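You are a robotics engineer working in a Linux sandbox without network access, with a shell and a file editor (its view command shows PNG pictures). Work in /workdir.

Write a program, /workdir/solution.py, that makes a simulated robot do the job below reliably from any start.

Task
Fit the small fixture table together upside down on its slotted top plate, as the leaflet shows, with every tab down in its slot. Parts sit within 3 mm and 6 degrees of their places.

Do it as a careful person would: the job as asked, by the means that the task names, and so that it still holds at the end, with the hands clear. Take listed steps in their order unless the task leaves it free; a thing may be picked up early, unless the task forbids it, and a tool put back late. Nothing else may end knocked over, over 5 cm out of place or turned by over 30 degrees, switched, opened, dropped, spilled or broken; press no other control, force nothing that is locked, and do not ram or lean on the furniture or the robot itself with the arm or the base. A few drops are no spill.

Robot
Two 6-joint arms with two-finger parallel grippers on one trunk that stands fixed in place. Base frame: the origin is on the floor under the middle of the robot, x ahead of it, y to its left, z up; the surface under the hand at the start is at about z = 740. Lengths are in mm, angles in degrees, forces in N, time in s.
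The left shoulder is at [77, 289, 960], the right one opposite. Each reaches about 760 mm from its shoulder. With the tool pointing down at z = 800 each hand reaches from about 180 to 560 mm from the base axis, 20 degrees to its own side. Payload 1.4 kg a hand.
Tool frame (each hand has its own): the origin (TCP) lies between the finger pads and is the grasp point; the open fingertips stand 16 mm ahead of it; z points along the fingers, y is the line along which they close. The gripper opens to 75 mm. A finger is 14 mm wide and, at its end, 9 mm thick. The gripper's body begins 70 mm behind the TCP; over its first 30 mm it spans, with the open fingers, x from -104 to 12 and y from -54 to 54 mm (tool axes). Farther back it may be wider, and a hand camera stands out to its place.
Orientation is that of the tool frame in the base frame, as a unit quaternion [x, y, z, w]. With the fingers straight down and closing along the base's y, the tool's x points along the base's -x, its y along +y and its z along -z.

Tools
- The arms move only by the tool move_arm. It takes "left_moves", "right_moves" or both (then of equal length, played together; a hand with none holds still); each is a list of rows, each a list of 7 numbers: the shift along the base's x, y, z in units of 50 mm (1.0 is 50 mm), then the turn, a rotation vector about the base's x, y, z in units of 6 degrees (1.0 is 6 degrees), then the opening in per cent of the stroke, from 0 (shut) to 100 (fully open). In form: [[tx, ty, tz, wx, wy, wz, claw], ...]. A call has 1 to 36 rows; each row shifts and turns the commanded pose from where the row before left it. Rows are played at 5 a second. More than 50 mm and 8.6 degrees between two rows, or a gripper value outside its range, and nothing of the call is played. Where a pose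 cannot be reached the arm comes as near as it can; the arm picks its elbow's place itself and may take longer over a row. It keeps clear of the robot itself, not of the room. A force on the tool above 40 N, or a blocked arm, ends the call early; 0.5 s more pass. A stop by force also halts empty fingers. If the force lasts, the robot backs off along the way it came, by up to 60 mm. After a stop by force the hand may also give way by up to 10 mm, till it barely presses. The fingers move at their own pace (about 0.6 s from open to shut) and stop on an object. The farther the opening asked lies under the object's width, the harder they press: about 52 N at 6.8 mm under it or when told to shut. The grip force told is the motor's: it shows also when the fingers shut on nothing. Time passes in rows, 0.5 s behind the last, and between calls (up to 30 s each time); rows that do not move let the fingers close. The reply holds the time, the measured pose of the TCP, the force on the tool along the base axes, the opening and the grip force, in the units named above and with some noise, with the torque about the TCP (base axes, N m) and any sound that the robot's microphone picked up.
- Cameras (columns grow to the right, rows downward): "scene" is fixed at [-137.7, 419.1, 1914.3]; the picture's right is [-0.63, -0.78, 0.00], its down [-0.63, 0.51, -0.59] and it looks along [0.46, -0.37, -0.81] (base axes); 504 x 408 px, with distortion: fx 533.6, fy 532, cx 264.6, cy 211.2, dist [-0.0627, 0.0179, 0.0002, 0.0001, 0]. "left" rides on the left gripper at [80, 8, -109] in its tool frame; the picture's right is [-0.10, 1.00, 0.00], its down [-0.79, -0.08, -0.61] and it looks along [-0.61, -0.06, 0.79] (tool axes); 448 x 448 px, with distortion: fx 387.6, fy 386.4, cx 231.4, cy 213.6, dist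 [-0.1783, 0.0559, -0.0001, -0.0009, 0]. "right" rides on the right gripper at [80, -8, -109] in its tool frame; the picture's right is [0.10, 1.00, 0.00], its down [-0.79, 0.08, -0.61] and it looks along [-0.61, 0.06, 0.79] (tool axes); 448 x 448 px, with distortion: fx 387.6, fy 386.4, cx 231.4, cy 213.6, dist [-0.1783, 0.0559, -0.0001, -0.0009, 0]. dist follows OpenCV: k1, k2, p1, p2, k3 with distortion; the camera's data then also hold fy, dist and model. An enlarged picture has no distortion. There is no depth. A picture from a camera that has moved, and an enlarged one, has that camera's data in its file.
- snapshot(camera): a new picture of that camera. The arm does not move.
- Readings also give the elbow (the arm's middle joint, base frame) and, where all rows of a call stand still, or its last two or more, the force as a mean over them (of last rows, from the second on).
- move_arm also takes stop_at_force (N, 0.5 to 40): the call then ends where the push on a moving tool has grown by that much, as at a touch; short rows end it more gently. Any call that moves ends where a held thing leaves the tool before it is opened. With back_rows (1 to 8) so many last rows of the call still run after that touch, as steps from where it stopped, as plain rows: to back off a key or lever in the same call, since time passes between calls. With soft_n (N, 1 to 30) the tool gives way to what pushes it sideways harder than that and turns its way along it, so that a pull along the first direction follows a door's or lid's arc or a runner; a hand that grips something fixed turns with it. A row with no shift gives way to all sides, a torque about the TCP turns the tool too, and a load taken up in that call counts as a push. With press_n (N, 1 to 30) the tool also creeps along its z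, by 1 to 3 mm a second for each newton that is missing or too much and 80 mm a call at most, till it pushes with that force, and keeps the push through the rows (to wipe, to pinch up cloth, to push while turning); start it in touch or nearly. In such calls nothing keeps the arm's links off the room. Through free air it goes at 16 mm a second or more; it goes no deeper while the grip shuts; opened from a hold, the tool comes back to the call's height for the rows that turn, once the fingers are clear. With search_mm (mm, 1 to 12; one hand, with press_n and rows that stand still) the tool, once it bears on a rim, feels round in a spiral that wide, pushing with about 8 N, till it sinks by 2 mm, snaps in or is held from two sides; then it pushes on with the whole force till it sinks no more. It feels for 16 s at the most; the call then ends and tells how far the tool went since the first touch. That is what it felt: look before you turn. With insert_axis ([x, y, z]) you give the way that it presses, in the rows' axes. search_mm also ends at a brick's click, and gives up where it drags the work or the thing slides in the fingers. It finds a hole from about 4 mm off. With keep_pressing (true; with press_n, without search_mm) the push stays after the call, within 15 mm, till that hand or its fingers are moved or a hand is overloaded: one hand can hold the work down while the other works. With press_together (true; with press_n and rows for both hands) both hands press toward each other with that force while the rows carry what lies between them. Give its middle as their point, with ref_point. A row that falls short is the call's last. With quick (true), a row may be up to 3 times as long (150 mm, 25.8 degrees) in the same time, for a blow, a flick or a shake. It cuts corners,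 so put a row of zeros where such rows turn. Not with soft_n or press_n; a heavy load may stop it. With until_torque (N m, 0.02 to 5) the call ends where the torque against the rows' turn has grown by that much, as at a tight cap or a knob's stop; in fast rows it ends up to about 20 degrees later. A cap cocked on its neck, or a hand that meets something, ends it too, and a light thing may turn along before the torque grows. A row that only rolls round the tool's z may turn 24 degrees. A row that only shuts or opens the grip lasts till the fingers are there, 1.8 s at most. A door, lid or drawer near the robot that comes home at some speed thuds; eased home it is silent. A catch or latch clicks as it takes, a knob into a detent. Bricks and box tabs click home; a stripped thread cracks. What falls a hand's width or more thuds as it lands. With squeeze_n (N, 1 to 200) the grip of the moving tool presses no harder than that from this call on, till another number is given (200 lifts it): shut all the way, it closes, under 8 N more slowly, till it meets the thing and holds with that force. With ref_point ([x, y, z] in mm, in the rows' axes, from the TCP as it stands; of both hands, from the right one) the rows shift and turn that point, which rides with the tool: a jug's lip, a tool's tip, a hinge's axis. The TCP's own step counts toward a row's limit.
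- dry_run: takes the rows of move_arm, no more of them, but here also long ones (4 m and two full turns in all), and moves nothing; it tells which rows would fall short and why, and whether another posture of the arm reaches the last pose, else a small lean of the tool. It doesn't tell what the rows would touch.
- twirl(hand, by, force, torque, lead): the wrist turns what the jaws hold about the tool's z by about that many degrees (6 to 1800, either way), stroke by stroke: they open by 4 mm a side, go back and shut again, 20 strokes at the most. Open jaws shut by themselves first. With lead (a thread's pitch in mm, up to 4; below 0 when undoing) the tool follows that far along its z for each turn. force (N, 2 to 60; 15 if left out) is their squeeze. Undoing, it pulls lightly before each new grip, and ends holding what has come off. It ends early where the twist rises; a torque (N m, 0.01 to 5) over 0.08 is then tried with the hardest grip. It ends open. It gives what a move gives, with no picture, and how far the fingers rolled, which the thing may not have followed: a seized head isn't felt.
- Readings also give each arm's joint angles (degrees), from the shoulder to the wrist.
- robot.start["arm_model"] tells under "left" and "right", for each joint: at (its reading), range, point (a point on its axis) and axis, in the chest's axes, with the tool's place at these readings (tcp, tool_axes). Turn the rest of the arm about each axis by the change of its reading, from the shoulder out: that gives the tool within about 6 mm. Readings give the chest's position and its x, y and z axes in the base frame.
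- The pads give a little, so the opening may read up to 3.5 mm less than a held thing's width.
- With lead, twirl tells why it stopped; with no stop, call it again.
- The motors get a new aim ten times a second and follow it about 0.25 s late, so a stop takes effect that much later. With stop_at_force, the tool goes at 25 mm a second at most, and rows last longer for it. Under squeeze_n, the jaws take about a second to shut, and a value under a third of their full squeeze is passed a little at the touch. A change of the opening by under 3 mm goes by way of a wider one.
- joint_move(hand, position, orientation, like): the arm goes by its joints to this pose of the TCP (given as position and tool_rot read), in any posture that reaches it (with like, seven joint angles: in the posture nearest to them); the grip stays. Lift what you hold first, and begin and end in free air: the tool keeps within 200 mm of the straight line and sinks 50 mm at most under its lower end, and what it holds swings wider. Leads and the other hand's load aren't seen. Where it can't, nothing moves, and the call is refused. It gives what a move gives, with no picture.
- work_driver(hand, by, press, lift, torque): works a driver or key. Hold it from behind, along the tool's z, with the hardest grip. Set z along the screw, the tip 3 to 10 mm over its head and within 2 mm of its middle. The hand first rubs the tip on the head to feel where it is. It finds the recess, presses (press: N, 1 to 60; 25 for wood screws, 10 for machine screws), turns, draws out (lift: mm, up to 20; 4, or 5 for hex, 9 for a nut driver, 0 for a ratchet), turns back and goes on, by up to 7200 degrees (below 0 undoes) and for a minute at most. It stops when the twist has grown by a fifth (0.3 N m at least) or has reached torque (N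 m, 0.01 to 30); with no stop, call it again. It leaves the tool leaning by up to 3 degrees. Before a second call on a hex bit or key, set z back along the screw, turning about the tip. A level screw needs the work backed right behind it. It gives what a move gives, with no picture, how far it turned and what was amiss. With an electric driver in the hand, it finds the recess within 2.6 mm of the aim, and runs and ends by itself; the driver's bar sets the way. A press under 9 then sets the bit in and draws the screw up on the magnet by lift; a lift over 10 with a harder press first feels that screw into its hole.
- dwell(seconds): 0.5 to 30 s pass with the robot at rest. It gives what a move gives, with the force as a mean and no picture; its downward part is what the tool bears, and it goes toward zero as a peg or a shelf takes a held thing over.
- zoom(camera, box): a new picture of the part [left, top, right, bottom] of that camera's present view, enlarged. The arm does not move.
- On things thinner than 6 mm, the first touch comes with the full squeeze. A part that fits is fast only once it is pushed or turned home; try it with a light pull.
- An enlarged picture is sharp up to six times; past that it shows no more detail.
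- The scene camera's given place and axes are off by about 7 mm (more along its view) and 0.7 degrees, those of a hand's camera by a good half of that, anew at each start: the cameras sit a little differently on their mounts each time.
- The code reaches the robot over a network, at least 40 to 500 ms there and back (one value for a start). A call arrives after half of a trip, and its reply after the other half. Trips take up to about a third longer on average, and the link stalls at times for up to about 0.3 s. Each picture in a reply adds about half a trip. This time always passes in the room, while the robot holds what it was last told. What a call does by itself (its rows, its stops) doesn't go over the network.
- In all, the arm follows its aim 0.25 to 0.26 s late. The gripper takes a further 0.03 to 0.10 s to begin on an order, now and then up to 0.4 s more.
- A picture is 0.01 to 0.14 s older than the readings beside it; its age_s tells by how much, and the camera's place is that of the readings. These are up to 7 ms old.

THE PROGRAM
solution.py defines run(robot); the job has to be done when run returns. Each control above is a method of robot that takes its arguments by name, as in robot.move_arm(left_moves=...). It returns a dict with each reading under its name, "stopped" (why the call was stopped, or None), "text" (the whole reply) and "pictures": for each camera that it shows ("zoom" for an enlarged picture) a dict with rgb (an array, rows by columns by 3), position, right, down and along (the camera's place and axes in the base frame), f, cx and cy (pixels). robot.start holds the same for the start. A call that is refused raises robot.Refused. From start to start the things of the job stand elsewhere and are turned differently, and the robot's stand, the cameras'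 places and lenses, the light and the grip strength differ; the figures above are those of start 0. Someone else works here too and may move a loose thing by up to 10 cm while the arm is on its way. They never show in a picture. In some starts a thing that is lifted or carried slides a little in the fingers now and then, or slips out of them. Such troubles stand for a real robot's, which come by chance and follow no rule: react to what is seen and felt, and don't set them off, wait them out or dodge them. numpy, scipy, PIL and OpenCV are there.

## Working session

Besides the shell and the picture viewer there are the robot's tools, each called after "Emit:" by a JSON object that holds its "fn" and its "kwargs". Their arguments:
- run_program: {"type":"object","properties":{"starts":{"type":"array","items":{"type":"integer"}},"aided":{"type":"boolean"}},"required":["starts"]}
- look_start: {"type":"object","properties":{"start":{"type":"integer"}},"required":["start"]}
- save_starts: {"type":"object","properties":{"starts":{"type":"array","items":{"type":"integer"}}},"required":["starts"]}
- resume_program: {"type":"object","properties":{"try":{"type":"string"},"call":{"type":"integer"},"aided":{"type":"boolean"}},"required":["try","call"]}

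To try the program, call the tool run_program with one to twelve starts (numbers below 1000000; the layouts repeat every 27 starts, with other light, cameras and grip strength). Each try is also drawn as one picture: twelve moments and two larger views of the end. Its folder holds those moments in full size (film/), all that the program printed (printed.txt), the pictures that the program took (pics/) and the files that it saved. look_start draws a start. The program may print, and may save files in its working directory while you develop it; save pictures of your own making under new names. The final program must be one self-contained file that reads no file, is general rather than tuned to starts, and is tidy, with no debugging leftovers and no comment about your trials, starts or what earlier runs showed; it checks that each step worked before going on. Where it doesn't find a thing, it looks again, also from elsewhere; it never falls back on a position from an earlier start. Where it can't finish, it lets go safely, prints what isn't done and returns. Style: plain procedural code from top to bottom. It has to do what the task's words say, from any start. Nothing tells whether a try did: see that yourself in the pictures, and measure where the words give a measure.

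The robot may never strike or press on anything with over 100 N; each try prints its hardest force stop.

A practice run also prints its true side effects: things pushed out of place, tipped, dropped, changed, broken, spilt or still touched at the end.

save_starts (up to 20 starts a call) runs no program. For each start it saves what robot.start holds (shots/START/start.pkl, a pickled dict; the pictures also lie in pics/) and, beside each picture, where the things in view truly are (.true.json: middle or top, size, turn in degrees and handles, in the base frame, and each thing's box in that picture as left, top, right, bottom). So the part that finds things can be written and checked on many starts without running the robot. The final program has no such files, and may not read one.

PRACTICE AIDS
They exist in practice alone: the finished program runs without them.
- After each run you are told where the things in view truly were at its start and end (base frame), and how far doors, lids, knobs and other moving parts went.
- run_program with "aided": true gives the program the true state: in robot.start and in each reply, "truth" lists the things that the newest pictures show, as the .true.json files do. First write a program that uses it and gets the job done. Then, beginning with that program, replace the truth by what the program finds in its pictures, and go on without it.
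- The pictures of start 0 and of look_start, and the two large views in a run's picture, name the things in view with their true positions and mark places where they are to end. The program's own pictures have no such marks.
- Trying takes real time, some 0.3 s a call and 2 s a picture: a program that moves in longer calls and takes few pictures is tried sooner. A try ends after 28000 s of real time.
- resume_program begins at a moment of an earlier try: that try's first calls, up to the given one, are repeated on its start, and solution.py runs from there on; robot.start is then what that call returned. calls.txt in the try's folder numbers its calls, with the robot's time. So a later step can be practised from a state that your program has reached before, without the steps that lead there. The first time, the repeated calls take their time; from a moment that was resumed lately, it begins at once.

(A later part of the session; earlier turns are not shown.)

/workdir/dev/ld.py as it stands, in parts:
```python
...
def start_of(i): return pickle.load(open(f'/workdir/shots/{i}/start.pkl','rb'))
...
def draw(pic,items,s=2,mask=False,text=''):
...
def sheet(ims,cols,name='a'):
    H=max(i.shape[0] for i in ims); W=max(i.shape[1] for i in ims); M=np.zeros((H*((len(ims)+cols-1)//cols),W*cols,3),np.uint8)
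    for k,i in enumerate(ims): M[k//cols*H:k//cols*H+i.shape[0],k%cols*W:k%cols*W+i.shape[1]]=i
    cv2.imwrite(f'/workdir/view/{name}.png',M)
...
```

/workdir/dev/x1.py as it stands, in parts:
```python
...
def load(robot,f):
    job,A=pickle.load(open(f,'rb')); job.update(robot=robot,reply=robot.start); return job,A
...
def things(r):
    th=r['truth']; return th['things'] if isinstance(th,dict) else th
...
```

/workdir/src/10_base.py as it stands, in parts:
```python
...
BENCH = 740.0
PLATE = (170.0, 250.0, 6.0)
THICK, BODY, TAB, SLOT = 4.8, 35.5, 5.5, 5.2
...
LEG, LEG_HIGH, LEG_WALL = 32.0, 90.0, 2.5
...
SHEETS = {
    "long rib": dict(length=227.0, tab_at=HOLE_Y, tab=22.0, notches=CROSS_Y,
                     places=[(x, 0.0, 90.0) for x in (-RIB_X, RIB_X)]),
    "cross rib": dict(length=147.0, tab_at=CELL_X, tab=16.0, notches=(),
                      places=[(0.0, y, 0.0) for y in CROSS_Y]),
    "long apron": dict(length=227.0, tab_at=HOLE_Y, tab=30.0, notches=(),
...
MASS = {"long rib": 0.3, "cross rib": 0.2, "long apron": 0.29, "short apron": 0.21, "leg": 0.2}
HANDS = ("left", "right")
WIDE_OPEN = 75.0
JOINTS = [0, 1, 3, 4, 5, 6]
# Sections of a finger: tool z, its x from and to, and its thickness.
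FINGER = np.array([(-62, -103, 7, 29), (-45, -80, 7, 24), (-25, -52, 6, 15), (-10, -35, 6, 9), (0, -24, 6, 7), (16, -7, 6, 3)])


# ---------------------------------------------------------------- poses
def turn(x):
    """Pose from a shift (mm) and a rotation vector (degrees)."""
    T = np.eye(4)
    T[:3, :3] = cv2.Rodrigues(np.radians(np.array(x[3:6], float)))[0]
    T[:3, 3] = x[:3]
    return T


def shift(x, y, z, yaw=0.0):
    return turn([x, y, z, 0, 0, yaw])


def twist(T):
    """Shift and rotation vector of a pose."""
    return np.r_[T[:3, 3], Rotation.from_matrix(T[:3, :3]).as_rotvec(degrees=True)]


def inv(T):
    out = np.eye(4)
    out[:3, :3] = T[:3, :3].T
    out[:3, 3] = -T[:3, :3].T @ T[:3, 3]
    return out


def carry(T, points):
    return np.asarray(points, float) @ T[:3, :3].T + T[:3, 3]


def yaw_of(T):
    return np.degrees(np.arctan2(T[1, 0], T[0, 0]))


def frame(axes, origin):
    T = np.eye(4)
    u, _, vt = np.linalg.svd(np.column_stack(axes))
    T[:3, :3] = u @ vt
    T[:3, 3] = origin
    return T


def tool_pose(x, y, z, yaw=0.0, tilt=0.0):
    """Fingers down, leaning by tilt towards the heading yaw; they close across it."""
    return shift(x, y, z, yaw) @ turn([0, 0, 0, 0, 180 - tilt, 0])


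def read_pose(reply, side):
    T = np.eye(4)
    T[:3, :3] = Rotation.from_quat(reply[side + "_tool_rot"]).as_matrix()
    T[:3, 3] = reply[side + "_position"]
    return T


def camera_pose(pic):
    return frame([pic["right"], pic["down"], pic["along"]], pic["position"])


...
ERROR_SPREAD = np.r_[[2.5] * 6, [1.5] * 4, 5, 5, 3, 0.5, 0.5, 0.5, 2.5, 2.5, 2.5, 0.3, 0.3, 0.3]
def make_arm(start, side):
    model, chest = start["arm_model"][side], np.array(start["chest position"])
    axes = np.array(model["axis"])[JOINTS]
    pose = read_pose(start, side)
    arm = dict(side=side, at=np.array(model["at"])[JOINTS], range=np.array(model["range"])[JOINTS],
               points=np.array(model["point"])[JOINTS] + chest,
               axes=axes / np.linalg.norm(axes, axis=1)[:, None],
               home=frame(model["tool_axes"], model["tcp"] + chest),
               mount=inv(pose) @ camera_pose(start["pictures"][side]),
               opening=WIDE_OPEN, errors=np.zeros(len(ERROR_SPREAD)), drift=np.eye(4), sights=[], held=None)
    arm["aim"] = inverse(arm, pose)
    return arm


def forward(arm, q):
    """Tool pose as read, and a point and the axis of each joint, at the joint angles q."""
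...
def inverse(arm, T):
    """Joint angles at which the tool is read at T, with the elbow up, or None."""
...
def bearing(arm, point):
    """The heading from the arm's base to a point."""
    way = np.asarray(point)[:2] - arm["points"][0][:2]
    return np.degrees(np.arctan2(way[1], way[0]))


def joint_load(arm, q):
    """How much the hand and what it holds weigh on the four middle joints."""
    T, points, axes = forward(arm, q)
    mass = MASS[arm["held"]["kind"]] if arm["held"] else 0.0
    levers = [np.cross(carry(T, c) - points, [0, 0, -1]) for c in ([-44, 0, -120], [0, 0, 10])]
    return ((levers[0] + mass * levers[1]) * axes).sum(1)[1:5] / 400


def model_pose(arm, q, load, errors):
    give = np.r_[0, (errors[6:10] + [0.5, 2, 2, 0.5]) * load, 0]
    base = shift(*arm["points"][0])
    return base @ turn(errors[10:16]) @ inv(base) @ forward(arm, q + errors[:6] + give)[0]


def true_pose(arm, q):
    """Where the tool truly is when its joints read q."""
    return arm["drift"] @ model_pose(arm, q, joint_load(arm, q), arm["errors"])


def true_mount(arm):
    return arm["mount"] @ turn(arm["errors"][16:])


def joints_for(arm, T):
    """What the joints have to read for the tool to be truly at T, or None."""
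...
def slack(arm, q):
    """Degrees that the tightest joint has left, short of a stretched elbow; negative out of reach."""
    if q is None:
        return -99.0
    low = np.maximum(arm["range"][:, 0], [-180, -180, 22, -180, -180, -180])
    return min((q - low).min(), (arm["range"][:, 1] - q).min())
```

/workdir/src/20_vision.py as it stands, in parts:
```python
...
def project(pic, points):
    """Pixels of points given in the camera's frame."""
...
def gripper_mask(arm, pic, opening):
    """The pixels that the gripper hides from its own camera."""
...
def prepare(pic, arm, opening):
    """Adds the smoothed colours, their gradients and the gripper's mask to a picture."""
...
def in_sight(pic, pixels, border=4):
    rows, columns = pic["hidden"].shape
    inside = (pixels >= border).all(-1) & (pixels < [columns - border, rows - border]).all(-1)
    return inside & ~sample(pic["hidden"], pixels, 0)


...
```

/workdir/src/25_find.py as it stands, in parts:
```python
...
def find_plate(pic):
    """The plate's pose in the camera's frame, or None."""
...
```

```bash
cd /workdir && cat > src/30_motion.py <<'E'


# ---------------------------------------------------------------- room for the hand
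def grid(*sides, step=7.0):
    """Points that fill a box given by the two ends of each of its sides."""
    ticks = [np.linspace(a, b, int(np.ceil((b - a) / step)) + 1) for a, b in sides]
    return np.stack(np.meshgrid(*ticks), -1).reshape(-1, 3)


def hand_points(opening):
    """Points on the fingers, the gripper's body and the camera, in the tool's frame."""
    points = [grid((-104, 12), (-54, 54), (-62, -62), step=12), grid((72, 102), (-21, 21), (-134, -104), step=10),
              grid((12, 72), (-8, 8), (-112, -112), step=12)]
    for z in np.linspace(FINGER[0, 0], FINGER[-1, 0], 20):
        back, front, thick = (np.interp(z, FINGER[:, 0], FINGER[:, i]) for i in (1, 2, 3))
        finger = grid((back, front), (opening / 2, opening / 2 + thick), (z, z))
        points += [finger, finger * [1, -1, 1]]
    return np.vstack(points)


def part_points(kind):
    """Points on a part, in its own frame."""
    if kind == "leg":
        return grid((-LEG / 2, LEG / 2), (-LEG / 2, LEG / 2), (-LEG_HIGH, 0), step=16)
    return grid((-SHEETS[kind]["length"] / 2, SHEETS[kind]["length"] / 2), (0, 0), (-BODY - TAB, 0), step=10)


def gap(points, boxes):
    """The least distance from the points to the boxes."""
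    return min([np.linalg.norm(np.maximum(np.abs(carry(inv(T), points)) - half, 0), axis=1).min()
                for T, half in boxes] + [np.inf])


def in_hand(arm):
    """The held part's pose in the tool's frame."""
    return true_mount(arm) @ arm["held"]["seen"]


def way_up(arm, T, points):
    """Joint angles from the tool pose T straight up, till these points are above all things or the reach ends."""
    way, missing = [], TRAVEL_HEIGHT - carry(T, points)[:, 2].min()
    for height in np.linspace(0, max(missing, 0), int(max(missing, 0) // 25) + 2 * (missing > 0) + (missing <= 0)):
        q = joints_for(arm, shift(0, 0, height) @ T)
        if way and slack(arm, q) < 2:
            break
        way.append(q)
    return way


def lifted(arm, q, points):
    """The joint angles q with the shoulder raised till these points are above all things."""
    q = q.copy()
    while carry(true_pose(arm, q), points)[:, 2].min() < TRAVEL_HEIGHT - 2 and q[1] > -30:
        q[1], q[3] = q[1] - 1, max(q[3], min(q[3] + 1, 82))
    return q


# ---------------------------------------------------------------- moving
def play(job, arm, rows, **options):
    """Plays rows of [shift in mm, turn in degrees] with the arm's present opening."""
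    claw = min(100.0, 100 * arm["opening"] / WIDE_OPEN)
    rows = [[*map(float, np.array(row) / [50, 50, 50, 6, 6, 6]), float(claw)] for row in rows]
    for first in range(0, len(rows), 36):
        job["reply"] = job["robot"].move_arm(**{arm["side"] + "_moves": rows[first:first + 36]}, **options)
        if job["reply"]["stopped"]:
            arm["aim"] = joints_now(job, arm)
            raise Mishap(f"the {arm['side']} arm was stopped: {job['reply']['stopped']}")


def joints_now(job, arm):
    q = inverse(arm, read_pose(job["reply"], arm["side"]))
    return np.array(job["reply"][arm["side"] + "_joint angles"])[JOINTS] if q is None else q


def where(job, arm):
    """The tool's true pose now."""
    return true_pose(arm, joints_now(job, arm))


def opening_now(job, arm):
    return job["reply"][arm["side"] + "_gripper_width"]


def step_between(A, B):
    return np.r_[B[:3, 3] - A[:3, 3], twist(B @ inv(A))[3:]]


def steer(job, arm, keys, rest=0, speed=40):
    """Takes the joints' aim through the keys: joint angles, each with the least number of rows to spend on it."""
    rows, last = [], forward(arm, arm["aim"])[0]
    for q, count in keys:
        start = arm["aim"]
        while True:
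            poses = [last] + [forward(arm, start + (q - start) * (i + 1) / count)[0] for i in range(count)]
            steps = np.array([step_between(A, B) for A, B in zip(poses, poses[1:])])
            if (np.linalg.norm(steps.reshape(-1, 2, 3), axis=2) <= [speed, 8.4]).all():
                break
            count += 1
        rows += list(steps)
        arm["aim"], last = q, poses[-1]
    play(job, arm, rows + [np.zeros(6)] * rest)


def loaded(arm, q, force=(0, 0, 0), at=(0, 0, 0), torque=(0, 0, 0)):
    """The aim at which the soft joints rest at q, carry the held part and push with a force at a point of it."""
    T, points, axes = forward(arm, q)
    torques = axes @ torque
    if arm["held"]:
        part = T @ in_hand(arm)
        for point, push in (((0, 0, -18), (0, 0, 9.81 * MASS[arm["held"]["kind"]])), (at, force)):
            torques = torques + np.cross(axes, (carry(part, point) - points) / 1000) @ push
    return q + np.degrees(torques / STIFFNESS)


def aim_for(arm, T, **push):
    q = joints_for(arm, T)
    if slack(arm, q) < -3:
        raise Mishap(f"a pose is out of the {arm['side']} arm's reach")
    return loaded(arm, q, **push)


def settle(job, arm, T, gain=0.6):
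    """Learns from an arm that rests in free air how far its aim has to lead for the tool to be at T."""
    arm["aim"] = arm["aim"] - gain * (joints_for(arm, T) - joints_now(job, arm))


def travel(job, arm, T):
    """Up, across above all things, and straight down to the tool pose T."""
    points = hand_points(max(arm["opening"], opening_now(job, arm)))[::3]
    if arm["held"]:
        points = np.vstack([points, carry(in_hand(arm), part_points(arm["held"]["kind"]))])
    aim_for(arm, T)
    up, down = way_up(arm, where(job, arm), points), way_up(arm, T, points)[::-1]
    up[0] = joints_now(job, arm)
    count = int(np.abs(down[0] - up[-1]).max() // 7) + 2
    across = [lifted(arm, q, points) for q in np.linspace(up[-1], down[0], count)]
    keys = [(loaded(arm, q), 1) for q in up[1:] + across + down]
    if arm["held"]:
        keys[0], keys[-1] = (keys[0][0], 3), (keys[-1][0], 3)
    steer(job, arm, keys, rest=1)
    settle(job, arm, T)


def set_claw(job, arm, opening):
    arm["opening"] = opening
    play(job, arm, [np.zeros(6)])


def outward(arm):
    return 1 if arm["side"] == "left" else -1


def fan_pose(arm, heading, radius, z, tilt):
    """A tool pose at this distance from the arm's base, facing away from it; the heading counts outward."""
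    return shift(*arm["points"][0][:2], 0, outward(arm) * heading) @ tool_pose(radius, 0, z, 0, tilt)


def park(job, arm):
    if not arm.get("parked"):
        travel(job, arm, fan_pose(arm, 40, 260, 980, 0))
    arm["parked"] = True


def take_turn(job, arm):
    """Gets the other arm out of this one's way."""
    for other in job["arms"]:
        if other is not arm:
            park(job, other)
    arm["parked"] = False


def look(job, arm):
    """A picture from the hand, with the joints' readings and the camera's pose by the arm's model."""
    pic = job["robot"].snapshot(camera=arm["side"])["pictures"][arm["side"]]
    prepare(pic, arm, opening_now(job, arm))
    pic["joints"] = inverse(arm, camera_pose(pic) @ inv(arm["mount"]))
    if pic["joints"] is None:
        pic["joints"] = joints_now(job, arm)
    pic["camera"] = true_pose(arm, pic["joints"]) @ true_mount(arm)
    return pic
E
python3 - <<'E'
s=open('/workdir/src/10_base.py').read()
s=s.replace('''JOINTS = [0, 1, 3, 4, 5, 6]
''','''JOINTS = [0, 1, 3, 4, 5, 6]
STIFFNESS = np.array([80.0, 80.0, 80.0, 10.0, 10.0, 10.0])  # of the joints, N m / rad
TRAVEL_HEIGHT = BENCH + 120.0
''')
s=s.replace('''

# ---------------------------------------------------------------- poses''','''

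class Mishap(Exception):
    """A step did not go as it should."""


# ---------------------------------------------------------------- poses''')
open('/workdir/src/10_base.py','w').write(s)
E
cat > /tmp/cov.py <<'E'
exec(open('/workdir/dev/ld.py').read())
L=pickle.load(open('/workdir/dev/layouts.pkl','rb'))
s=start_of(0); A=[make_arm(s,h) for h in HANDS]
def views(rings):
    V=[]
    for arm in A:
        for r,z,t,hs in rings:
            for h in hs:
                T=fan_pose(arm,h,r,z,t); q=inverse(arm,T); pic=dict(s['pictures'][arm['side']]); pic['hidden']=gripper_mask(arm,pic,75); pic['camera']=T@arm['mount']; V.append(pic)
            print(q)
    return V
def cnt(V,pts): return sum(in_sight(p,project(p,carry(inv(p['camera']),pts)),8).all() for p in V)
V=views([(180,1000,5,(-60,-30,0,30)),(350,990,8,(25,5,-15,-35))])
for i,l in L.items():
    px,py=l['P']; o=[]
    for y in (201,247,293,339): o.append(cnt(V,grid((px+15-118,px+15+118),(py+y-6,py+y+6),(787,787))))
    for y in range(185,386,40): o.append(cnt(V,grid((px+55-85,px+55+85),(py-y-6,py-y+6),(787,787))))
    print(i,o,[cnt(V,grid((x-22,x+22),(y-22,y+22),(830,830))) for x,y,_ in l['legs']],[(int(x),int(y)) for x,y,_ in l['legs']])
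for x in range(700,180,-40): print(x,''.join(str(cnt(V,grid((x-22,x+22),(y-22,y+22),(830,830)))) for y in range(620,-640,-20)))
E
python3 /tmp/cov.py
```

```text
[-30.01 -14.87 112.24  77.62  90.    -0.01]
[34.99 19.76 78.17 74.06 90.   -0.01]
[-30.   -14.88 112.24  77.62  90.     0.  ]
[35.   19.75 78.16 74.07 90.    0.  ]
0 [np.int64(1), np.int64(1), np.int64(1), np.int64(1), np.int64(1), np.int64(2), np.int64(2), np.int64(2), np.int64(4), np.int64(2)] [np.int64(3), np.int64(1), np.int64(1), np.int64(3)] [(456, -459), (593, -492), (372, -153), (423, -282)]
1 [np.int64(1), np.int64(0), np.int64(1), np.int64(1), np.int64(3), np.int64(2), np.int64(2), np.int64(2), np.int64(2), np.int64(2)] [np.int64(1), np.int64(1), np.int64(2), np.int64(2)] [(313, 68), (371, -157), (333, -47), (283, -262)]
2 [np.int64(2), np.int64(1), np.int64(1), np.int64(0), np.int64(2), np.int64(0), np.int64(1), np.int64(1), np.int64(3), np.int64(1)] [np.int64(1), np.int64(3), np.int64(2), np.int64(2)] [(350, -408), (296, -135), (243, -203), (320, -349)]
3 [np.int64(1), np.int64(1), np.int64(0), np.int64(1), np.int64(1), np.int64(3), np.int64(2), np.int64(2), np.int64(2), np.int64(2)] [np.int64(2), np.int64(2), np.int64(1), np.int64(2)] [(369, -117), (307, 100), (289, 41), (368, -62)]
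4 [np.int64(2), np.int64(1), np.int64(1), np.int64(0), np.int64(2), np.int64(2), np.int64(2), np.int64(2), np.int64(2), np.int64(2)] [np.int64(2), np.int64(0), np.int64(3)] [(336, -451), (522, -424), (292, -125)]
5 [np.int64(1), np.int64(1), np.int64(0), np.int64(1), np.int64(1), np.int64(3), np.int64(0), np.int64(0), np.int64(1), np.int64(3)] [np.int64(1), np.int64(2), np.int64(1), np.int64(2)] [(245, -306), (552, 99), (360, -425), (239, -73)]
6 [np.int64(1), np.int64(1), np.int64(0), np.int64(1), np.int64(1), np.int64(3), np.int64(2), np.int64(2), np.int64(2), np.int64(2)] [np.int64(1), np.int64(2)] [(390, -341), (305, -330)]
7 [np.int64(1), np.int64(1), np.int64(1), np.int64(1), np.int64(1), np.int64(2), np.int64(2), np.int64(2), np.int64(4), np.int64(2)] [np.int64(1), np.int64(0), np.int64(3), np.int64(1)] [(612, -55), (400, -402), (412, -296), (383, -237)]
8 [np.int64(1), np.int64(0), np.int64(1), np.int64(1), np.int64(3), np.int64(2), np.int64(2), np.int64(2), np.int64(2), np.int64(2)] [np.int64(1), np.int64(3), np.int64(3), np.int64(1)] [(364, -245), (455, -329), (361, -96), (288, 52)]
9 [np.int64(1), np.int64(1), np.int64(1), np.int64(0), np.int64(2), np.int64(2), np.int64(2), np.int64(1), np.int64(2), np.int64(4)] [np.int64(2), np.int64(3), np.int64(2), np.int64(2)] [(423, -155), (335, -299), (369, -42), (413, -364)]
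10 [np.int64(2), np.int64(1), np.int64(1), np.int64(0), np.int64(2), np.int64(0), np.int64(1), np.int64(1), np.int64(3), np.int64(1)] [np.int64(2), np.int64(1), np.int64(1), np.int64(2)] [(310, -172), (387, -424), (241, -240), (287, -331)]
11 [np.int64(2), np.int64(1), np.int64(1), np.int64(0), np.int64(2), np.int64(2), np.int64(2), np.int64(2), np.int64(2), np.int64(2)] [np.int64(1), np.int64(1), np.int64(3), np.int64(1)] [(567, -17), (291, 80), (388, -119), (272, -51)]
12 [np.int64(2), np.int64(1), np.int64(1), np.int64(0), np.int64(2), np.int64(2), np.int64(2), np.int64(2), np.int64(2), np.int64(2)] [np.int64(1), np.int64(1)] [(600, 16), (351, -346)]
13 [np.int64(1), np.int64(0), np.int64(1), np.int64(1), np.int64(3), np.int64(2), np.int64(2), np.int64(2), np.int64(2), np.int64(2)] [np.int64(3), np.int64(0), np.int64(2), np.int64(2)] [(347, -67), (370, -186), (366, -5), (277, 107)]
14 [np.int64(0), np.int64(1), np.int64(2), np.int64(1), np.int64(2), np.int64(3), np.int64(2), np.int64(3), np.int64(1), np.int64(0)] [np.int64(1), np.int64(2), np.int64(1), np.int64(0)] [(285, -95), (284, -219), (335, -505), (672, -443)]
15 [np.int64(1), np.int64(1), np.int64(0), np.int64(1), np.int64(1), np.int64(3), np.int64(2), np.int64(2), np.int64(2), np.int64(2)] [np.int64(4), np.int64(1), np.int64(0), np.int64(2)] [(286, 0), (269, -80), (372, -206), (284, -242)]
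16 [np.int64(1), np.int64(2), np.int64(1), np.int64(1), np.int64(2), np.int64(2), np.int64(2), np.int64(2), np.int64(3), np.int64(3)] [np.int64(0), np.int64(3), np.int64(2), np.int64(2)] [(368, -382), (314, -37), (293, -114), (290, -313)]
17 [np.int64(2), np.int64(1), np.int64(1), np.int64(0), np.int64(2), np.int64(2), np.int64(2), np.int64(2), np.int64(2), np.int64(2)] [np.int64(2), np.int64(2), np.int64(0), np.int64(0)] [(367, -307), (431, -421), (374, -185), (358, -391)]
18 [np.int64(1), np.int64(1), np.int64(1), np.int64(1), np.int64(1), np.int64(2), np.int64(2), np.int64(2), np.int64(4), np.int64(2)] [np.int64(1), np.int64(1), np.int64(0), np.int64(2)] [(361, 29), (371, -486), (388, -406), (533, -470)]
19 [np.int64(2), np.int64(1), np.int64(1), np.int64(0), np.int64(2), np.int64(0), np.int64(1), np.int64(1), np.int64(3), np.int64(1)] [np.int64(3), np.int64(2), np.int64(3), np.int64(2)] [(217, -51), (306, -264), (419, -443), (313, -379)]
20 [np.int64(2), np.int64(1), np.int64(1), np.int64(0), np.int64(2), np.int64(2), np.int64(2), np.int64(2), np.int64(2), np.int64(2)] [np.int64(1), np.int64(2), np.int64(3), np.int64(2)] [(348, -172), (341, -262), (311, -26), (273, -322)]
21 [np.int64(1), np.int64(2), np.int64(1), np.int64(1), np.int64(2), np.int64(2), np.int64(2), np.int64(2), np.int64(3), np.int64(3)] [np.int64(1), np.int64(2), np.int64(2), np.int64(0)] [(572, -34), (335, -260), (314, -180), (531, -428)]
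22 [np.int64(1), np.int64(1), np.int64(0), np.int64(1), np.int64(2), np.int64(1), np.int64(2), np.int64(2), np.int64(1), np.int64(2)] [np.int64(1), np.int64(0), np.int64(2), np.int64(2)] [(614, -13), (354, -194), (439, -332), (321, 17)]
23 [np.int64(1), np.int64(1), np.int64(1), np.int64(1), np.int64(1), np.int64(2), np.int64(2), np.int64(2), np.int64(4), np.int64(2)] [np.int64(4), np.int64(2), np.int64(0), np.int64(2)] [(343, -113), (395, -298), (352, -200), (327, -335)]
24 [np.int64(1), np.int64(2), np.int64(1), np.int64(1), np.int64(2), np.int64(2), np.int64(2), np.int64(2), np.int64(3), np.int64(3)] [np.int64(2), np.int64(2), np.int64(2), np.int64(2)] [(318, -164), (285, -432), (340, -317), (390, -477)]
25 [np.int64(2), np.int64(1), np.int64(1), np.int64(0), np.int64(2), np.int64(0), np.int64(1), np.int64(1), np.int64(3), np.int64(1)] [np.int64(2), np.int64(3), np.int64(3), np.int64(0)] [(256, -338), (224, 45), (323, -115), (231, -251)]
26 [np.int64(1), np.int64(1), np.int64(0), np.int64(1), np.int64(2), np.int64(1), np.int64(2), np.int64(2), np.int64(1), np.int64(2)] [np.int64(4), np.int64(2), np.int64(2), np.int64(1)] [(342, -119), (340, 31), (418, -264), (413, -176)]
700 011111100011111111100111111111001111111110001111111110001111100
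660 111111110001111111000111111121000121111111000111111100011111111
620 111111110001111211000111122211101112221111000111111100011111111
580 011111110000122211000122322111121111222221000111211000111111110
540 000111121000123322111222321111222111123212111223321000221111000
500 000122222100133332223221222223222222212212211233331001232220000
460 011112223322223334333212221134544431122222333333322223322211110
420 100112222322223233232112333333343233333211232322322223322211001
380 001122221110001123110001134322121222331100011221100011122221110
340 000000111211001223210011233332222233342110012232100112211000000
300 000000011122222233222222422111323211223322222333222222110000000
260 000000011122222221222234321111222111123332222122222221110000010
220 000011111111000000000123333333333333333311000000000111111111000
```

```bash
cd /workdir && cat > /tmp/cov.py <<'E'
exec(open('/workdir/dev/ld.py').read())
L=pickle.load(open('/workdir/dev/layouts.pkl','rb'))
s=start_of(0); A=[make_arm(s,h) for h in HANDS]
M={(a['side'],o):gripper_mask(a,s['pictures'][a['side']],o) for a in A for o in (0,75)}
def views(rings,op):
    V=[]
    for arm in A:
        for r,z,t,hs in rings:
            for h in hs:
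                T=fan_pose(arm,h,r,z,t); q=inverse(arm,T); assert slack(arm,q)>2,(r,z,t,q); pic=dict(s['pictures'][arm['side']]); pic['hidden']=M[arm['side'],op]; pic['camera']=T@arm['mount']; V.append(pic)
    return V
def cnt(V,pts): return int(sum(in_sight(p,project(p,carry(inv(p['camera']),pts)),8).all() for p in V))
def test(rings,op,show=False):
    V=views(rings,op); o=[]; g=[]
    for px,py in set(l['P'] for l in L.values()):
        for y in (201,247,293,339): o.append(cnt(V,grid((px+15-118,px+15+118),(py+y-6,py+y+6),(787,787),step=30)))
        for y in range(185,386,40): o.append(cnt(V,grid((px+55-85,px+55+85),(py-y-6,py-y+6),(787,787),step=30)))
    G=np.array([[cnt(V,grid((x-22,x+22),(y-22,y+22),(830,830),step=30)) for y in range(500,-580,-20)] for x in range(680,200,-40)])
    print(rings,op,len(V),'sheets miss',(np.array(o)==0).mean().round(3),'legs miss',(G==0).mean().round(3))
    if show:
        for r in G: print(''.join(map(str,r)))
for op in (0,75):
    test([(180,1000,5,(-60,-30,0,30)),(350,990,8,(25,5,-15,-35))],op)
    test([(180,1030,5,(-55,-35,-15,5,25)),(330,1030,10,(15,-5,-25))],op)
    test([(160,1050,10,(-60,-40,-20,0,20)),(320,1050,12,(10,-10,-30))],op)
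    test([(160,1080,12,(-60,-40,-20,0,20)),(320,1080,18,(10,-10,-30))],op)
    test([(160,1080,12,(-54,-27,0,27)),(300,1080,16,(13,-13,-40))],op,True)
    test([(160,1050,8,(-50,-35,-20,-5,10,25)),(320,1050,12,(17,2,-13,-28))],op,True)
E
python3 /tmp/cov.py
```

```text
[(180, 1000, 5, (-60, -30, 0, 30)), (350, 990, 8, (25, 5, -15, -35))] 0 16 sheets miss 0.03 legs miss 0.082
[(180, 1030, 5, (-55, -35, -15, 5, 25)), (330, 1030, 10, (15, -5, -25))] 0 16 sheets miss 0.01 legs miss 0.071Traceback (most recent call last):
  File "/tmp/cov.py", line 25, in <module>
    test([(160,1050,10,(-60,-40,-20,0,20)),(320,1050,12,(10,-10,-30))],op)
    ~~~~^^^^^^^^^^^^^^^^^^^^^^^^^^^^^^^^^^^^^^^^^^^^^^^^^^^^^^^^^^^^^^^^^^
  File "/tmp/cov.py", line 14, in test
    V=views(rings,op); o=[]; g=[]
  File "/tmp/cov.py", line 10, in views
    T=fan_pose(arm,h,r,z,t); q=inverse(arm,T); assert slack(arm,q)>2,(r,z,t,q); pic=dict(s['pictures'][arm['side']]); pic['hidden']=M[arm['side'],op]; pic['camera']=T@arm['mount']; V.append(pic)
                                                      ^^^^^^^^^^^^^^
AssertionError: (160, 1050, 10, array([ 59.99, -21.04, 104.41,  86.63,  90.  ,  -0.01]))
```

```bash
cd /workdir && python3 - <<'E'
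s=open('/tmp/cov.py').read()
s=s[:s.index('for op in (0,75)')].replace('assert slack(arm,q)>2,(r,z,t,q);','sl=slack(arm,q);').replace("            for h in hs:","            print('slack',slack(arm,inverse(arm,fan_pose(arm,0,r,z,t))).round(),end=' ')\n            for h in hs:")
s+='''
for op in (0,75):
    test([(170,1020,6,(-60,-40,-20,0,20)),(330,1020,10,(10,-10,-30))],op,op==0)
    test([(160,1040,10,(-60,-40,-20,0,20)),(320,1040,14,(10,-10,-30))],op)
    test([(170,1010,5,(-50,-35,-20,-5,10,25)),(330,1020,10,(17,2,-13,-28))],op,op==0)
'''
open('/tmp/cov.py','w').write(s)
E
python3 /tmp/cov.py
```

```text
slack 6.0 slack 11.0 slack 6.0 slack 11.0 [(170, 1020, 6, (-60, -40, -20, 0, 20)), (330, 1020, 10, (10, -10, -30))] 0 16 sheets miss 0.05 legs miss 0.059
000000111110122223222211101112222222220011211100000011
100000111223322232121211223222222123223322211100001111
221000122233422232122323344434222223224333322100122221
222201223445522331233432334324332213335544332113322211
222210113455533423334333311234433333435544332022222211
122222123345555655666443211244666555675554332222222110
122222223444444556666552343334666664554444332222222101
012221112222222334555545665544566543232222221122221111
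111111113222233222223455666555332222233222321111111111
111211123333554222332223545522223322355333321112211111
111222223444555455533333111333334555455444322222111111
111111111211124455444433222244444454432112111111111100
slack 3.0 slack 11.0 slack 3.0 slack 11.0 [(160, 1040, 10, (-60, -40, -20, 0, 20)), (320, 1040, 14, (10, -10, -30))] 0 16 sheets miss 0.01 legs miss 0.014
slack 8.0 slack 11.0 slack 8.0 slack 11.0 [(170, 1010, 5, (-50, -35, -20, -5, 10, 25)), (330, 1020, 10, (17, 2, -13, -28))] 0 20 sheets miss 0.01 legs miss 0.026
111100011222222113333211000022333322122222111001111110
111111012233322122244321101112433321123332311111111100
112222233555331234434311222111443433213554432232221101
012222233555553344433124443442134444345555443322221111
101222222445644555552123565522235555546555333222211122
212333325555546666642444425444435666655555533333322222
221333335555545556666665422566666676544555443333322222
222222123222342445446664343356666534234222331223222221
111122123323442334223344444455422344234423331222111211
221122223344554553344212344312443445545443332221122111
122223344445555565443223333322334556655544443332221111
112222222322334544433333222223344444433223222222221111
slack 6.0 slack 11.0 slack 6.0 slack 11.0 [(170, 1020, 6, (-60, -40, -20, 0, 20)), (330, 1020, 10, (10, -10, -30))] 75 16 sheets miss 0.01 legs miss 0.091
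slack 3.0 slack 11.0 slack 3.0 slack 11.0 [(160, 1040, 10, (-60, -40, -20, 0, 20)), (320, 1040, 14, (10, -10, -30))] 75 16 sheets miss 0.0 legs miss 0.042
slack 8.0 slack 11.0 slack 8.0 slack 11.0 [(170, 1010, 5, (-50, -35, -20, -5, 10, 25)), (330, 1020, 10, (17, 2, -13, -28))] 75 20 sheets miss 0.0 legs miss 0.037
```

```bash
cd /workdir && python3 - <<'E'
s=open('src/10_base.py').read()
s=s.replace('errors=np.zeros(len(ERROR_SPREAD)), drift=np.eye(4), sights=[], held=None)','errors=np.zeros(len(ERROR_SPREAD)), sights=[], held=None, parked=False)')
s=s.replace('return arm["drift"] @ model_pose(','return model_pose(')
open('src/10_base.py','w').write(s)
s=open('src/30_motion.py').read()
s=s.replace('arm.get("parked")','arm["parked"]')
open('src/30_motion.py','w').write(s)
E
cat > src/40_survey.py <<'E'


# ---------------------------------------------------------------- looking round
def level(T, z):
    """The pose T set upright at the height z."""
    return shift(T[0, 3], T[1, 3], z, yaw_of(T))


def within_reach(arm, T):
    """The tool pose T, drawn towards the arm as far as need be."""
    back = shift(0, 0, 0, bearing(arm, T[:3, 3]))[:3, 0]
    for distance in range(0, 300, 15):
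        if slack(arm, joints_for(arm, shift(*(-distance * back)) @ T)) > 5:
            return shift(*(-distance * back)) @ T
    return None


def fan_views(job, arm, second):
    """Pictures of all the bench that an arm reaches; the second round looks from other places."""
    take_turn(job, arm)
    arm["opening"] = WIDE_OPEN if second else 0.0
    views = [(heading, 160, 1040, 11) for heading in (20, 0, -20, -40, -60)]
    views += [(heading, 320, 1040, 14) for heading in (-30, -10, 10)]
    pics = []
    for heading, radius, z, tilt in views:
        travel(job, arm, fan_pose(arm, heading + 10 * second, radius, z, tilt))
        pics.append(look(job, arm))
    return pics


def sight_plate(job, arm, pic):
    """Notes where a picture shows the plate, if it does."""
    seen = find_plate(pic)
    if seen is None:
        return False
    if job["plate"] is None:
        job["plate"] = level(pic["camera"] @ seen, BENCH + PLATE[2])
    if (pic["camera"] @ seen)[:3, 0] @ job["plate"][:3, 0] < 0:
        seen = seen @ shift(0, 0, 0, 180)
    arm["sights"].append((pic["joints"], joint_load(arm, pic["joints"]), seen))
    return True


def calibrate(job):
    """Fits the plate's place and both arms' errors to all sights of the plate."""
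    def misses(x):
        plate, out = shift(x[0], x[1], BENCH + PLATE[2], x[2]), [x[3:]]
        for arm, errors in zip(job["arms"], x[3:].reshape(2, -1) * ERROR_SPREAD):
            for q, load, seen in arm["sights"]:
                camera = model_pose(arm, q, load, errors) @ arm["mount"] @ turn(errors[16:])
                spread = np.array([0.5, 0.5, 0.7, 0.25, 0.25, 0.15]) * max(1, np.linalg.norm(seen[:3, 3]) / 280) ** 2
                out.append(twist(inv(plate) @ camera @ seen) / spread)
        return np.concatenate(out)
    first = np.r_[job["plate"][:2, 3], yaw_of(job["plate"]), np.ravel([arm["errors"] / ERROR_SPREAD for arm in job["arms"]])]
    x = least_squares(misses, first, method="lm", max_nfev=200).x
    job["plate"] = shift(x[0], x[1], BENCH + PLATE[2], x[2])
    for arm, errors in zip(job["arms"], x[3:].reshape(2, -1) * ERROR_SPREAD):
        arm["errors"] = errors


def study_plate(job, arm):
    """Looks at the plate from several sides, to learn the arm's errors."""
    take_turn(job, arm)
    arm["opening"] = WIDE_OPEN
    for heading, back, z, tilt in ((0, 80, 920, 10), (0, 130, 885, 35), (-65, 50, 885, 12), (-30, 40, 885, 28),
                                   (30, 40, 885, 28), (65, 50, 885, 12)):
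        middle = job["plate"][:3, 3]
        T = within_reach(arm, shift(*middle[:2], 0, bearing(arm, middle) + heading) @ tool_pose(-back, 0, z, 0, tilt))
        if T is not None:
            travel(job, arm, T)
            if sight_plate(job, arm, look(job, arm)) and len(arm["sights"]) < 4:
                calibrate(job)
    calibrate(job)
E
cat > dev/hooks.py <<'E'


# ======== dev hooks
import pickle,time
np.set_printoptions(precision=2,suppress=True,linewidth=170)
LOG=[]; _LOGF=open('log.txt','w')
def say(*a): print(*a,file=_LOGF,flush=True)
def things(r):
    th=r.get('truth') or []; return th['things'] if isinstance(th,dict) else th
_look=look
def look(job,arm):
    pic=_look(job,arm); pic['side']=arm['side']; pic['n']=len(LOG); pic['t']=job['reply']['t']; pic['opening']=opening_now(job,arm)
    LOG.append(dict({k:v for k,v in pic.items() if k not in('colours','slopes','hidden')},errors=arm['errors'].copy(),held=arm['held'] and dict(arm['held'])))
    return pic
def save(job,name='state'):
    pickle.dump({k:v for k,v in job.items() if k not in('robot','reply','pics')},open(name+'.pkl','wb'))
def dump(): pickle.dump(LOG,open('log.pkl','wb'))
def load(robot,f):
    job=pickle.load(open(f,'rb')); job.update(robot=robot,reply=robot.start); return job
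E
cat > /tmp/x.py <<'E'
def run(robot):
    job=dict(robot=robot,reply=robot.start,plate=None,arms=[make_arm(robot.start,h) for h in HANDS])
    try:
        for arm in job['arms']:
            pics=fan_views(job,arm,False)
            f=[int(sight_plate(job,arm,p)) for p in pics]
            t=time.process_time(); calibrate(job); say(f,twist(job['plate']),job['reply']['t'],time.process_time()-t)
            study_plate(job,arm); say(len(arm['sights']),twist(job['plate']),job['reply']['t'])
        for arm in job['arms']:
            say(arm['errors'])
            for q,l,seen in arm['sights']: say(twist(inv(job['plate'])@true_pose(arm,q)@true_mount(arm)@seen))
    finally:
        save(job); dump()
E
cat > dev/mk.sh <<'E'
cat /workdir/src/[1-8]*.py /workdir/dev/hooks.py /tmp/x.py > /workdir/solution.py
E
sh dev/mk.sh; python3 -c "
import ast;ast.parse(open('/workdir/solution.py').read())"
```

```text
(no output)
```

Emit:
{"fn": "run_program", "kwargs": {"starts": [0,1]}}

```text
start 0: the program ran to its end; ended at 125 s after 58 calls; force stops 0; side effects: none; picture: runs/023_start0/film.png
truly, at the start (base frame, mm): long rib middle [504.0, 257.0, 767.0], turned 0.0 degrees; long rib middle [504.0, 211.0, 767.0], turned 0.0 degrees; cross rib middle [544.0, -175.0, 767.0], turned 0.0 degrees; cross rib middle [544.0, -215.0, 767.0], turned 0.0 degrees; cross rib middle [544.0, -255.0, 767.0], turned 0.0 degrees; cross rib middle [544.0, -295.0, 767.0], turned 0.0 degrees; long apron middle [504.0, 349.0, 767.0], turned 0.0 degrees; long apron middle [504.0, 303.0, 767.0], turned 0.0 degrees; short apron middle [544.0, -335.0, 767.0], turned 0.0 degrees; short apron middle [544.0, -375.0, 767.0], turned 0.0 degrees; square leg middle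 [456.0, -459.0, 785.0], turned -9.0 degrees; square leg middle [593.0, -492.0, 785.0], turned 80.0 degrees; square leg middle [372.0, -153.0, 785.0], turned 42.0 degrees; square leg middle [423.0, -282.0, 785.0], turned -150.0 degrees; drive roll middle [409.0, -625.0, 746.0], turned -90.0 degrees; drive roll middle [409.0, -705.0, 746.0], turned -90.0 degrees
truly, at the end (base frame, mm): long rib middle [504.0, 257.0, 767.0], turned 0.0 degrees; long rib middle [504.0, 211.0, 767.0], turned 0.0 degrees; cross rib middle [544.0, -175.0, 767.0], turned 0.0 degrees; cross rib middle [544.0, -215.0, 767.0], turned 0.0 degrees; cross rib middle [544.0, -255.0, 767.0], turned 0.0 degrees; cross rib middle [544.0, -295.0, 767.0], turned 0.0 degrees; long apron middle [504.0, 349.0, 767.0], turned 0.0 degrees; long apron middle [504.0, 303.0, 767.0], turned 0.0 degrees; short apron middle [544.0, -335.0, 767.0], turned 0.0 degrees; short apron middle [544.0, -375.0, 767.0], turned 0.0 degrees; square leg middle [593.0, -492.0, 785.0], turned 80.0 degrees; square leg middle [372.0, -153.0, 785.0], turned 42.0 degrees; square leg middle [423.0, -282.0, 785.0], turned -150.0 degrees; slotted top plate middle [489.0, 10.0, 743.0], turned -90.0 degrees; leaflet middle [821.0, 28.0, 873.0], turned -84.0 degrees

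start 1: the program ran to its end; ended at 115 s after 58 calls; force stops 0; side effects: none; picture: runs/023_start1/film.png
truly, at the start (base frame, mm): long rib middle [454.0, 407.0, 767.0], turned 0.0 degrees; long rib middle [454.0, 361.0, 767.0], turned 0.0 degrees; cross rib middle [494.0, -25.0, 767.0], turned 0.0 degrees; cross rib middle [494.0, -65.0, 767.0], turned 0.0 degrees; cross rib middle [494.0, -105.0, 767.0], turned 0.0 degrees; cross rib middle [494.0, -145.0, 767.0], turned 0.0 degrees; long apron middle [454.0, 499.0, 767.0], turned 0.0 degrees; long apron middle [454.0, 453.0, 767.0], turned 0.0 degrees; short apron middle [494.0, -185.0, 767.0], turned 0.0 degrees; short apron middle [494.0, -225.0, 767.0], turned 0.0 degrees; square leg middle [313.0, 68.0, 785.0], turned -120.0 degrees; square leg middle [371.0, -157.0, 785.0], turned 38.0 degrees; square leg middle [333.0, -47.0, 785.0], turned 112.0 degrees; square leg middle [283.0, -262.0, 785.0], turned -108.0 degrees; drive roll middle [359.0, -475.0, 746.0], turned -90.0 degrees; drive roll middle [359.0, -555.0, 746.0], turned -90.0 degrees
truly, at the end (base frame, mm): long rib middle [454.0, 407.0, 767.0], turned 0.0 degrees; long rib middle [454.0, 361.0, 767.0], turned 0.0 degrees; long apron middle [454.0, 499.0, 767.0], turned 0.0 degrees; long apron middle [454.0, 453.0, 767.0], turned 0.0 degrees; short apron middle [494.0, -185.0, 767.0], turned 0.0 degrees; short apron middle [494.0, -225.0, 767.0], turned 0.0 degrees; square leg middle [313.0, 68.0, 785.0], turned -120.0 degrees; square leg middle [333.0, -47.0, 785.0], turned 112.0 degrees; square leg middle [283.0, -262.0, 785.0], turned -108.0 degrees; slotted top plate middle [439.0, 160.0, 743.0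], turned -90.0 degrees; leaflet middle [712.0, 271.0, 873.0], turned -82.0 degrees
```

```bash
cd /workdir && cat runs/023_start0/log.txt runs/023_start1/log.txt; cat > /tmp/t.py <<'E'
exec(open('/workdir/dev/ld.py').read())
L=pickle.load(open('/workdir/runs/023_start0/log.pkl','rb'))
sheet([draw(p,[],1,text=str(p['n'])) for p in L[14:22]+L[:8:2]],4)
E
python3 /tmp/t.py
```

```text
[0, 0, 0, 0, 1, 1, 0, 0] [502.03   2.52 746.     0.     0.   179.05] 24.8 0.330275928999999
8 [507.12   0.98 746.     0.     0.   179.38] 61.6
[0, 1, 1, 1, 1, 1, 1, 0] [500.14  -6.66 746.     0.     0.   178.21] 89.5 2.2039728059999995
12 [500.44  -6.11 746.     0.     0.   178.3 ] 124.6
[ 1.02 -0.72 -0.44 -4.62 -1.83  1.25  0.07 -1.3  -0.92  0.13 -0.91  1.05  2.01  0.49 -0.27 -0.04  0.04  1.53  0.44 -0.29 -0.21 -0.18]
[-0.41 -0.08  2.99  0.04  0.35  0.01]
[ 0.99 -1.83 -0.79 -0.05 -0.12 -0.01]
[ 0.59 -0.05 -0.2  -0.02 -0.02 -0.15]
[ 0.37  0.66 -0.04 -0.09  0.06 -0.04]
[-0.3   0.11  0.24  0.05  0.11 -0.01]
[-0.18 -0.08 -0.36  0.14 -0.08  0.03]
[ 0.07  0.18  0.01 -0.11  0.02  0.1 ]
[-0.28 -0.39  0.1   0.19 -0.03 -0.02]
[-1.36 -0.25 -0.87 -0.32  1.   -1.7   0.11 -1.26 -0.42 -1.12  0.91 -1.05 -1.8  -0.13 -0.41 -0.05  1.14 -0.52  8.57 -0.07  0.02 -0.07]
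[-1.19 -0.97  0.28  0.11  0.21 -0.08]
[ 0.09 -0.41  0.82  0.01  0.07  0.01]
[-1.04 -0.91 -0.93  0.1   0.16 -0.1 ]
[ 0.2  -0.57 -0.98 -0.01 -0.04  0.02]
[-0.9   0.85 -0.33 -0.02 -0.05 -0.17]
[-0.63  0.1   0.23  0.01  0.02 -0.06]
[ 0.38 -0.56 -0.15 -0.05 -0.06 -0.  ]
[-0.45  0.74 -0.26  0.02 -0.08 -0.08]
[ 0.04 -0.14  0.22  0.02  0.03  0.01]
[ 0.32 -0.34  0.09  0.08  0.03  0.05]
[-0.41  0.59 -0.12 -0.06 -0.17 -0.02]
[ 0.38 -0.25  0.22  0.02 -0.01  0.04]
[1, 1, 1, 1, 0, 1, 1, 0] [448.85 153.45 746.     0.     0.    -0.37] 21.8 1.2617850379999993
12 [449.22 152.72 746.     0.     0.    -0.54] 53.5
[0, 0, 0, 0, 1, 1, 0, 0] [443.51 142.27 746.     0.     0.    -2.26] 78.3 2.308597054
8 [443.12 144.71 746.     0.     0.    -2.33] 114.7
[ 1.69 -1.26 -0.09 -2.85 -2.5   1.92  0.4  -1.45 -1.27  0.05 -1.26  3.74 -0.38  0.18  0.07 -0.07 -1.13  3.35  8.55  0.13 -0.02  0.  ]
[-0.88 -0.86 -1.11  0.19 -0.1  -0.05]
[-0.63 -0.44 -0.32  0.04 -0.09 -0.07]
[ 0.34  0.57  0.41  0.03 -0.17 -0.04]
[ 0.58 -0.84  1.1  -0.17 -0.19  0.04]
[ 0.38  0.42 -0.17 -0.25  0.36  0.04]
[-0.21  0.03 -0.25  0.01  0.14 -0.04]
[-0.24 -0.19 -0.14  0.08  0.02 -0.11]
[-0.47  0.14  0.32 -0.01 -0.15  0.02]
[ 0.45  0.36  0.27 -0.07  0.08  0.05]
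[ 0.1  -0.29 -0.19 -0.18  0.1  -0.  ]
[-0.14 -0.51 -0.02  0.13 -0.05 -0.07]
[ 0.06  0.46 -0.1   0.11 -0.09  0.1 ]
[-1.61 -0.4  -0.41  3.64  1.76  2.12  0.04 -1.1  -0.79 -0.23  1.26 -3.74 -0.93  0.07 -0.46 -0.06  2.83 -1.65  0.7  -0.19  0.1   0.  ]
[-1.81 -1.47  1.95  0.02  0.17  0.15]
[ 2.04 -2.69 -0.16 -0.05  0.05 -0.19]
[ 0.24 -0.34 -0.58 -0.04  0.04 -0.13]
[-0.61  0.15  0.06 -0.01  0.13  0.11]
[-0.18  0.33 -0.29  0.07 -0.09  0.01]
[ 0.26  0.06 -0.36  0.06 -0.06 -0.  ]
[ 0.46 -0.31  0.19 -0.14  0.19 -0.1 ]
[-0.5   0.39  0.8  -0.06 -0.04  0.09]
```

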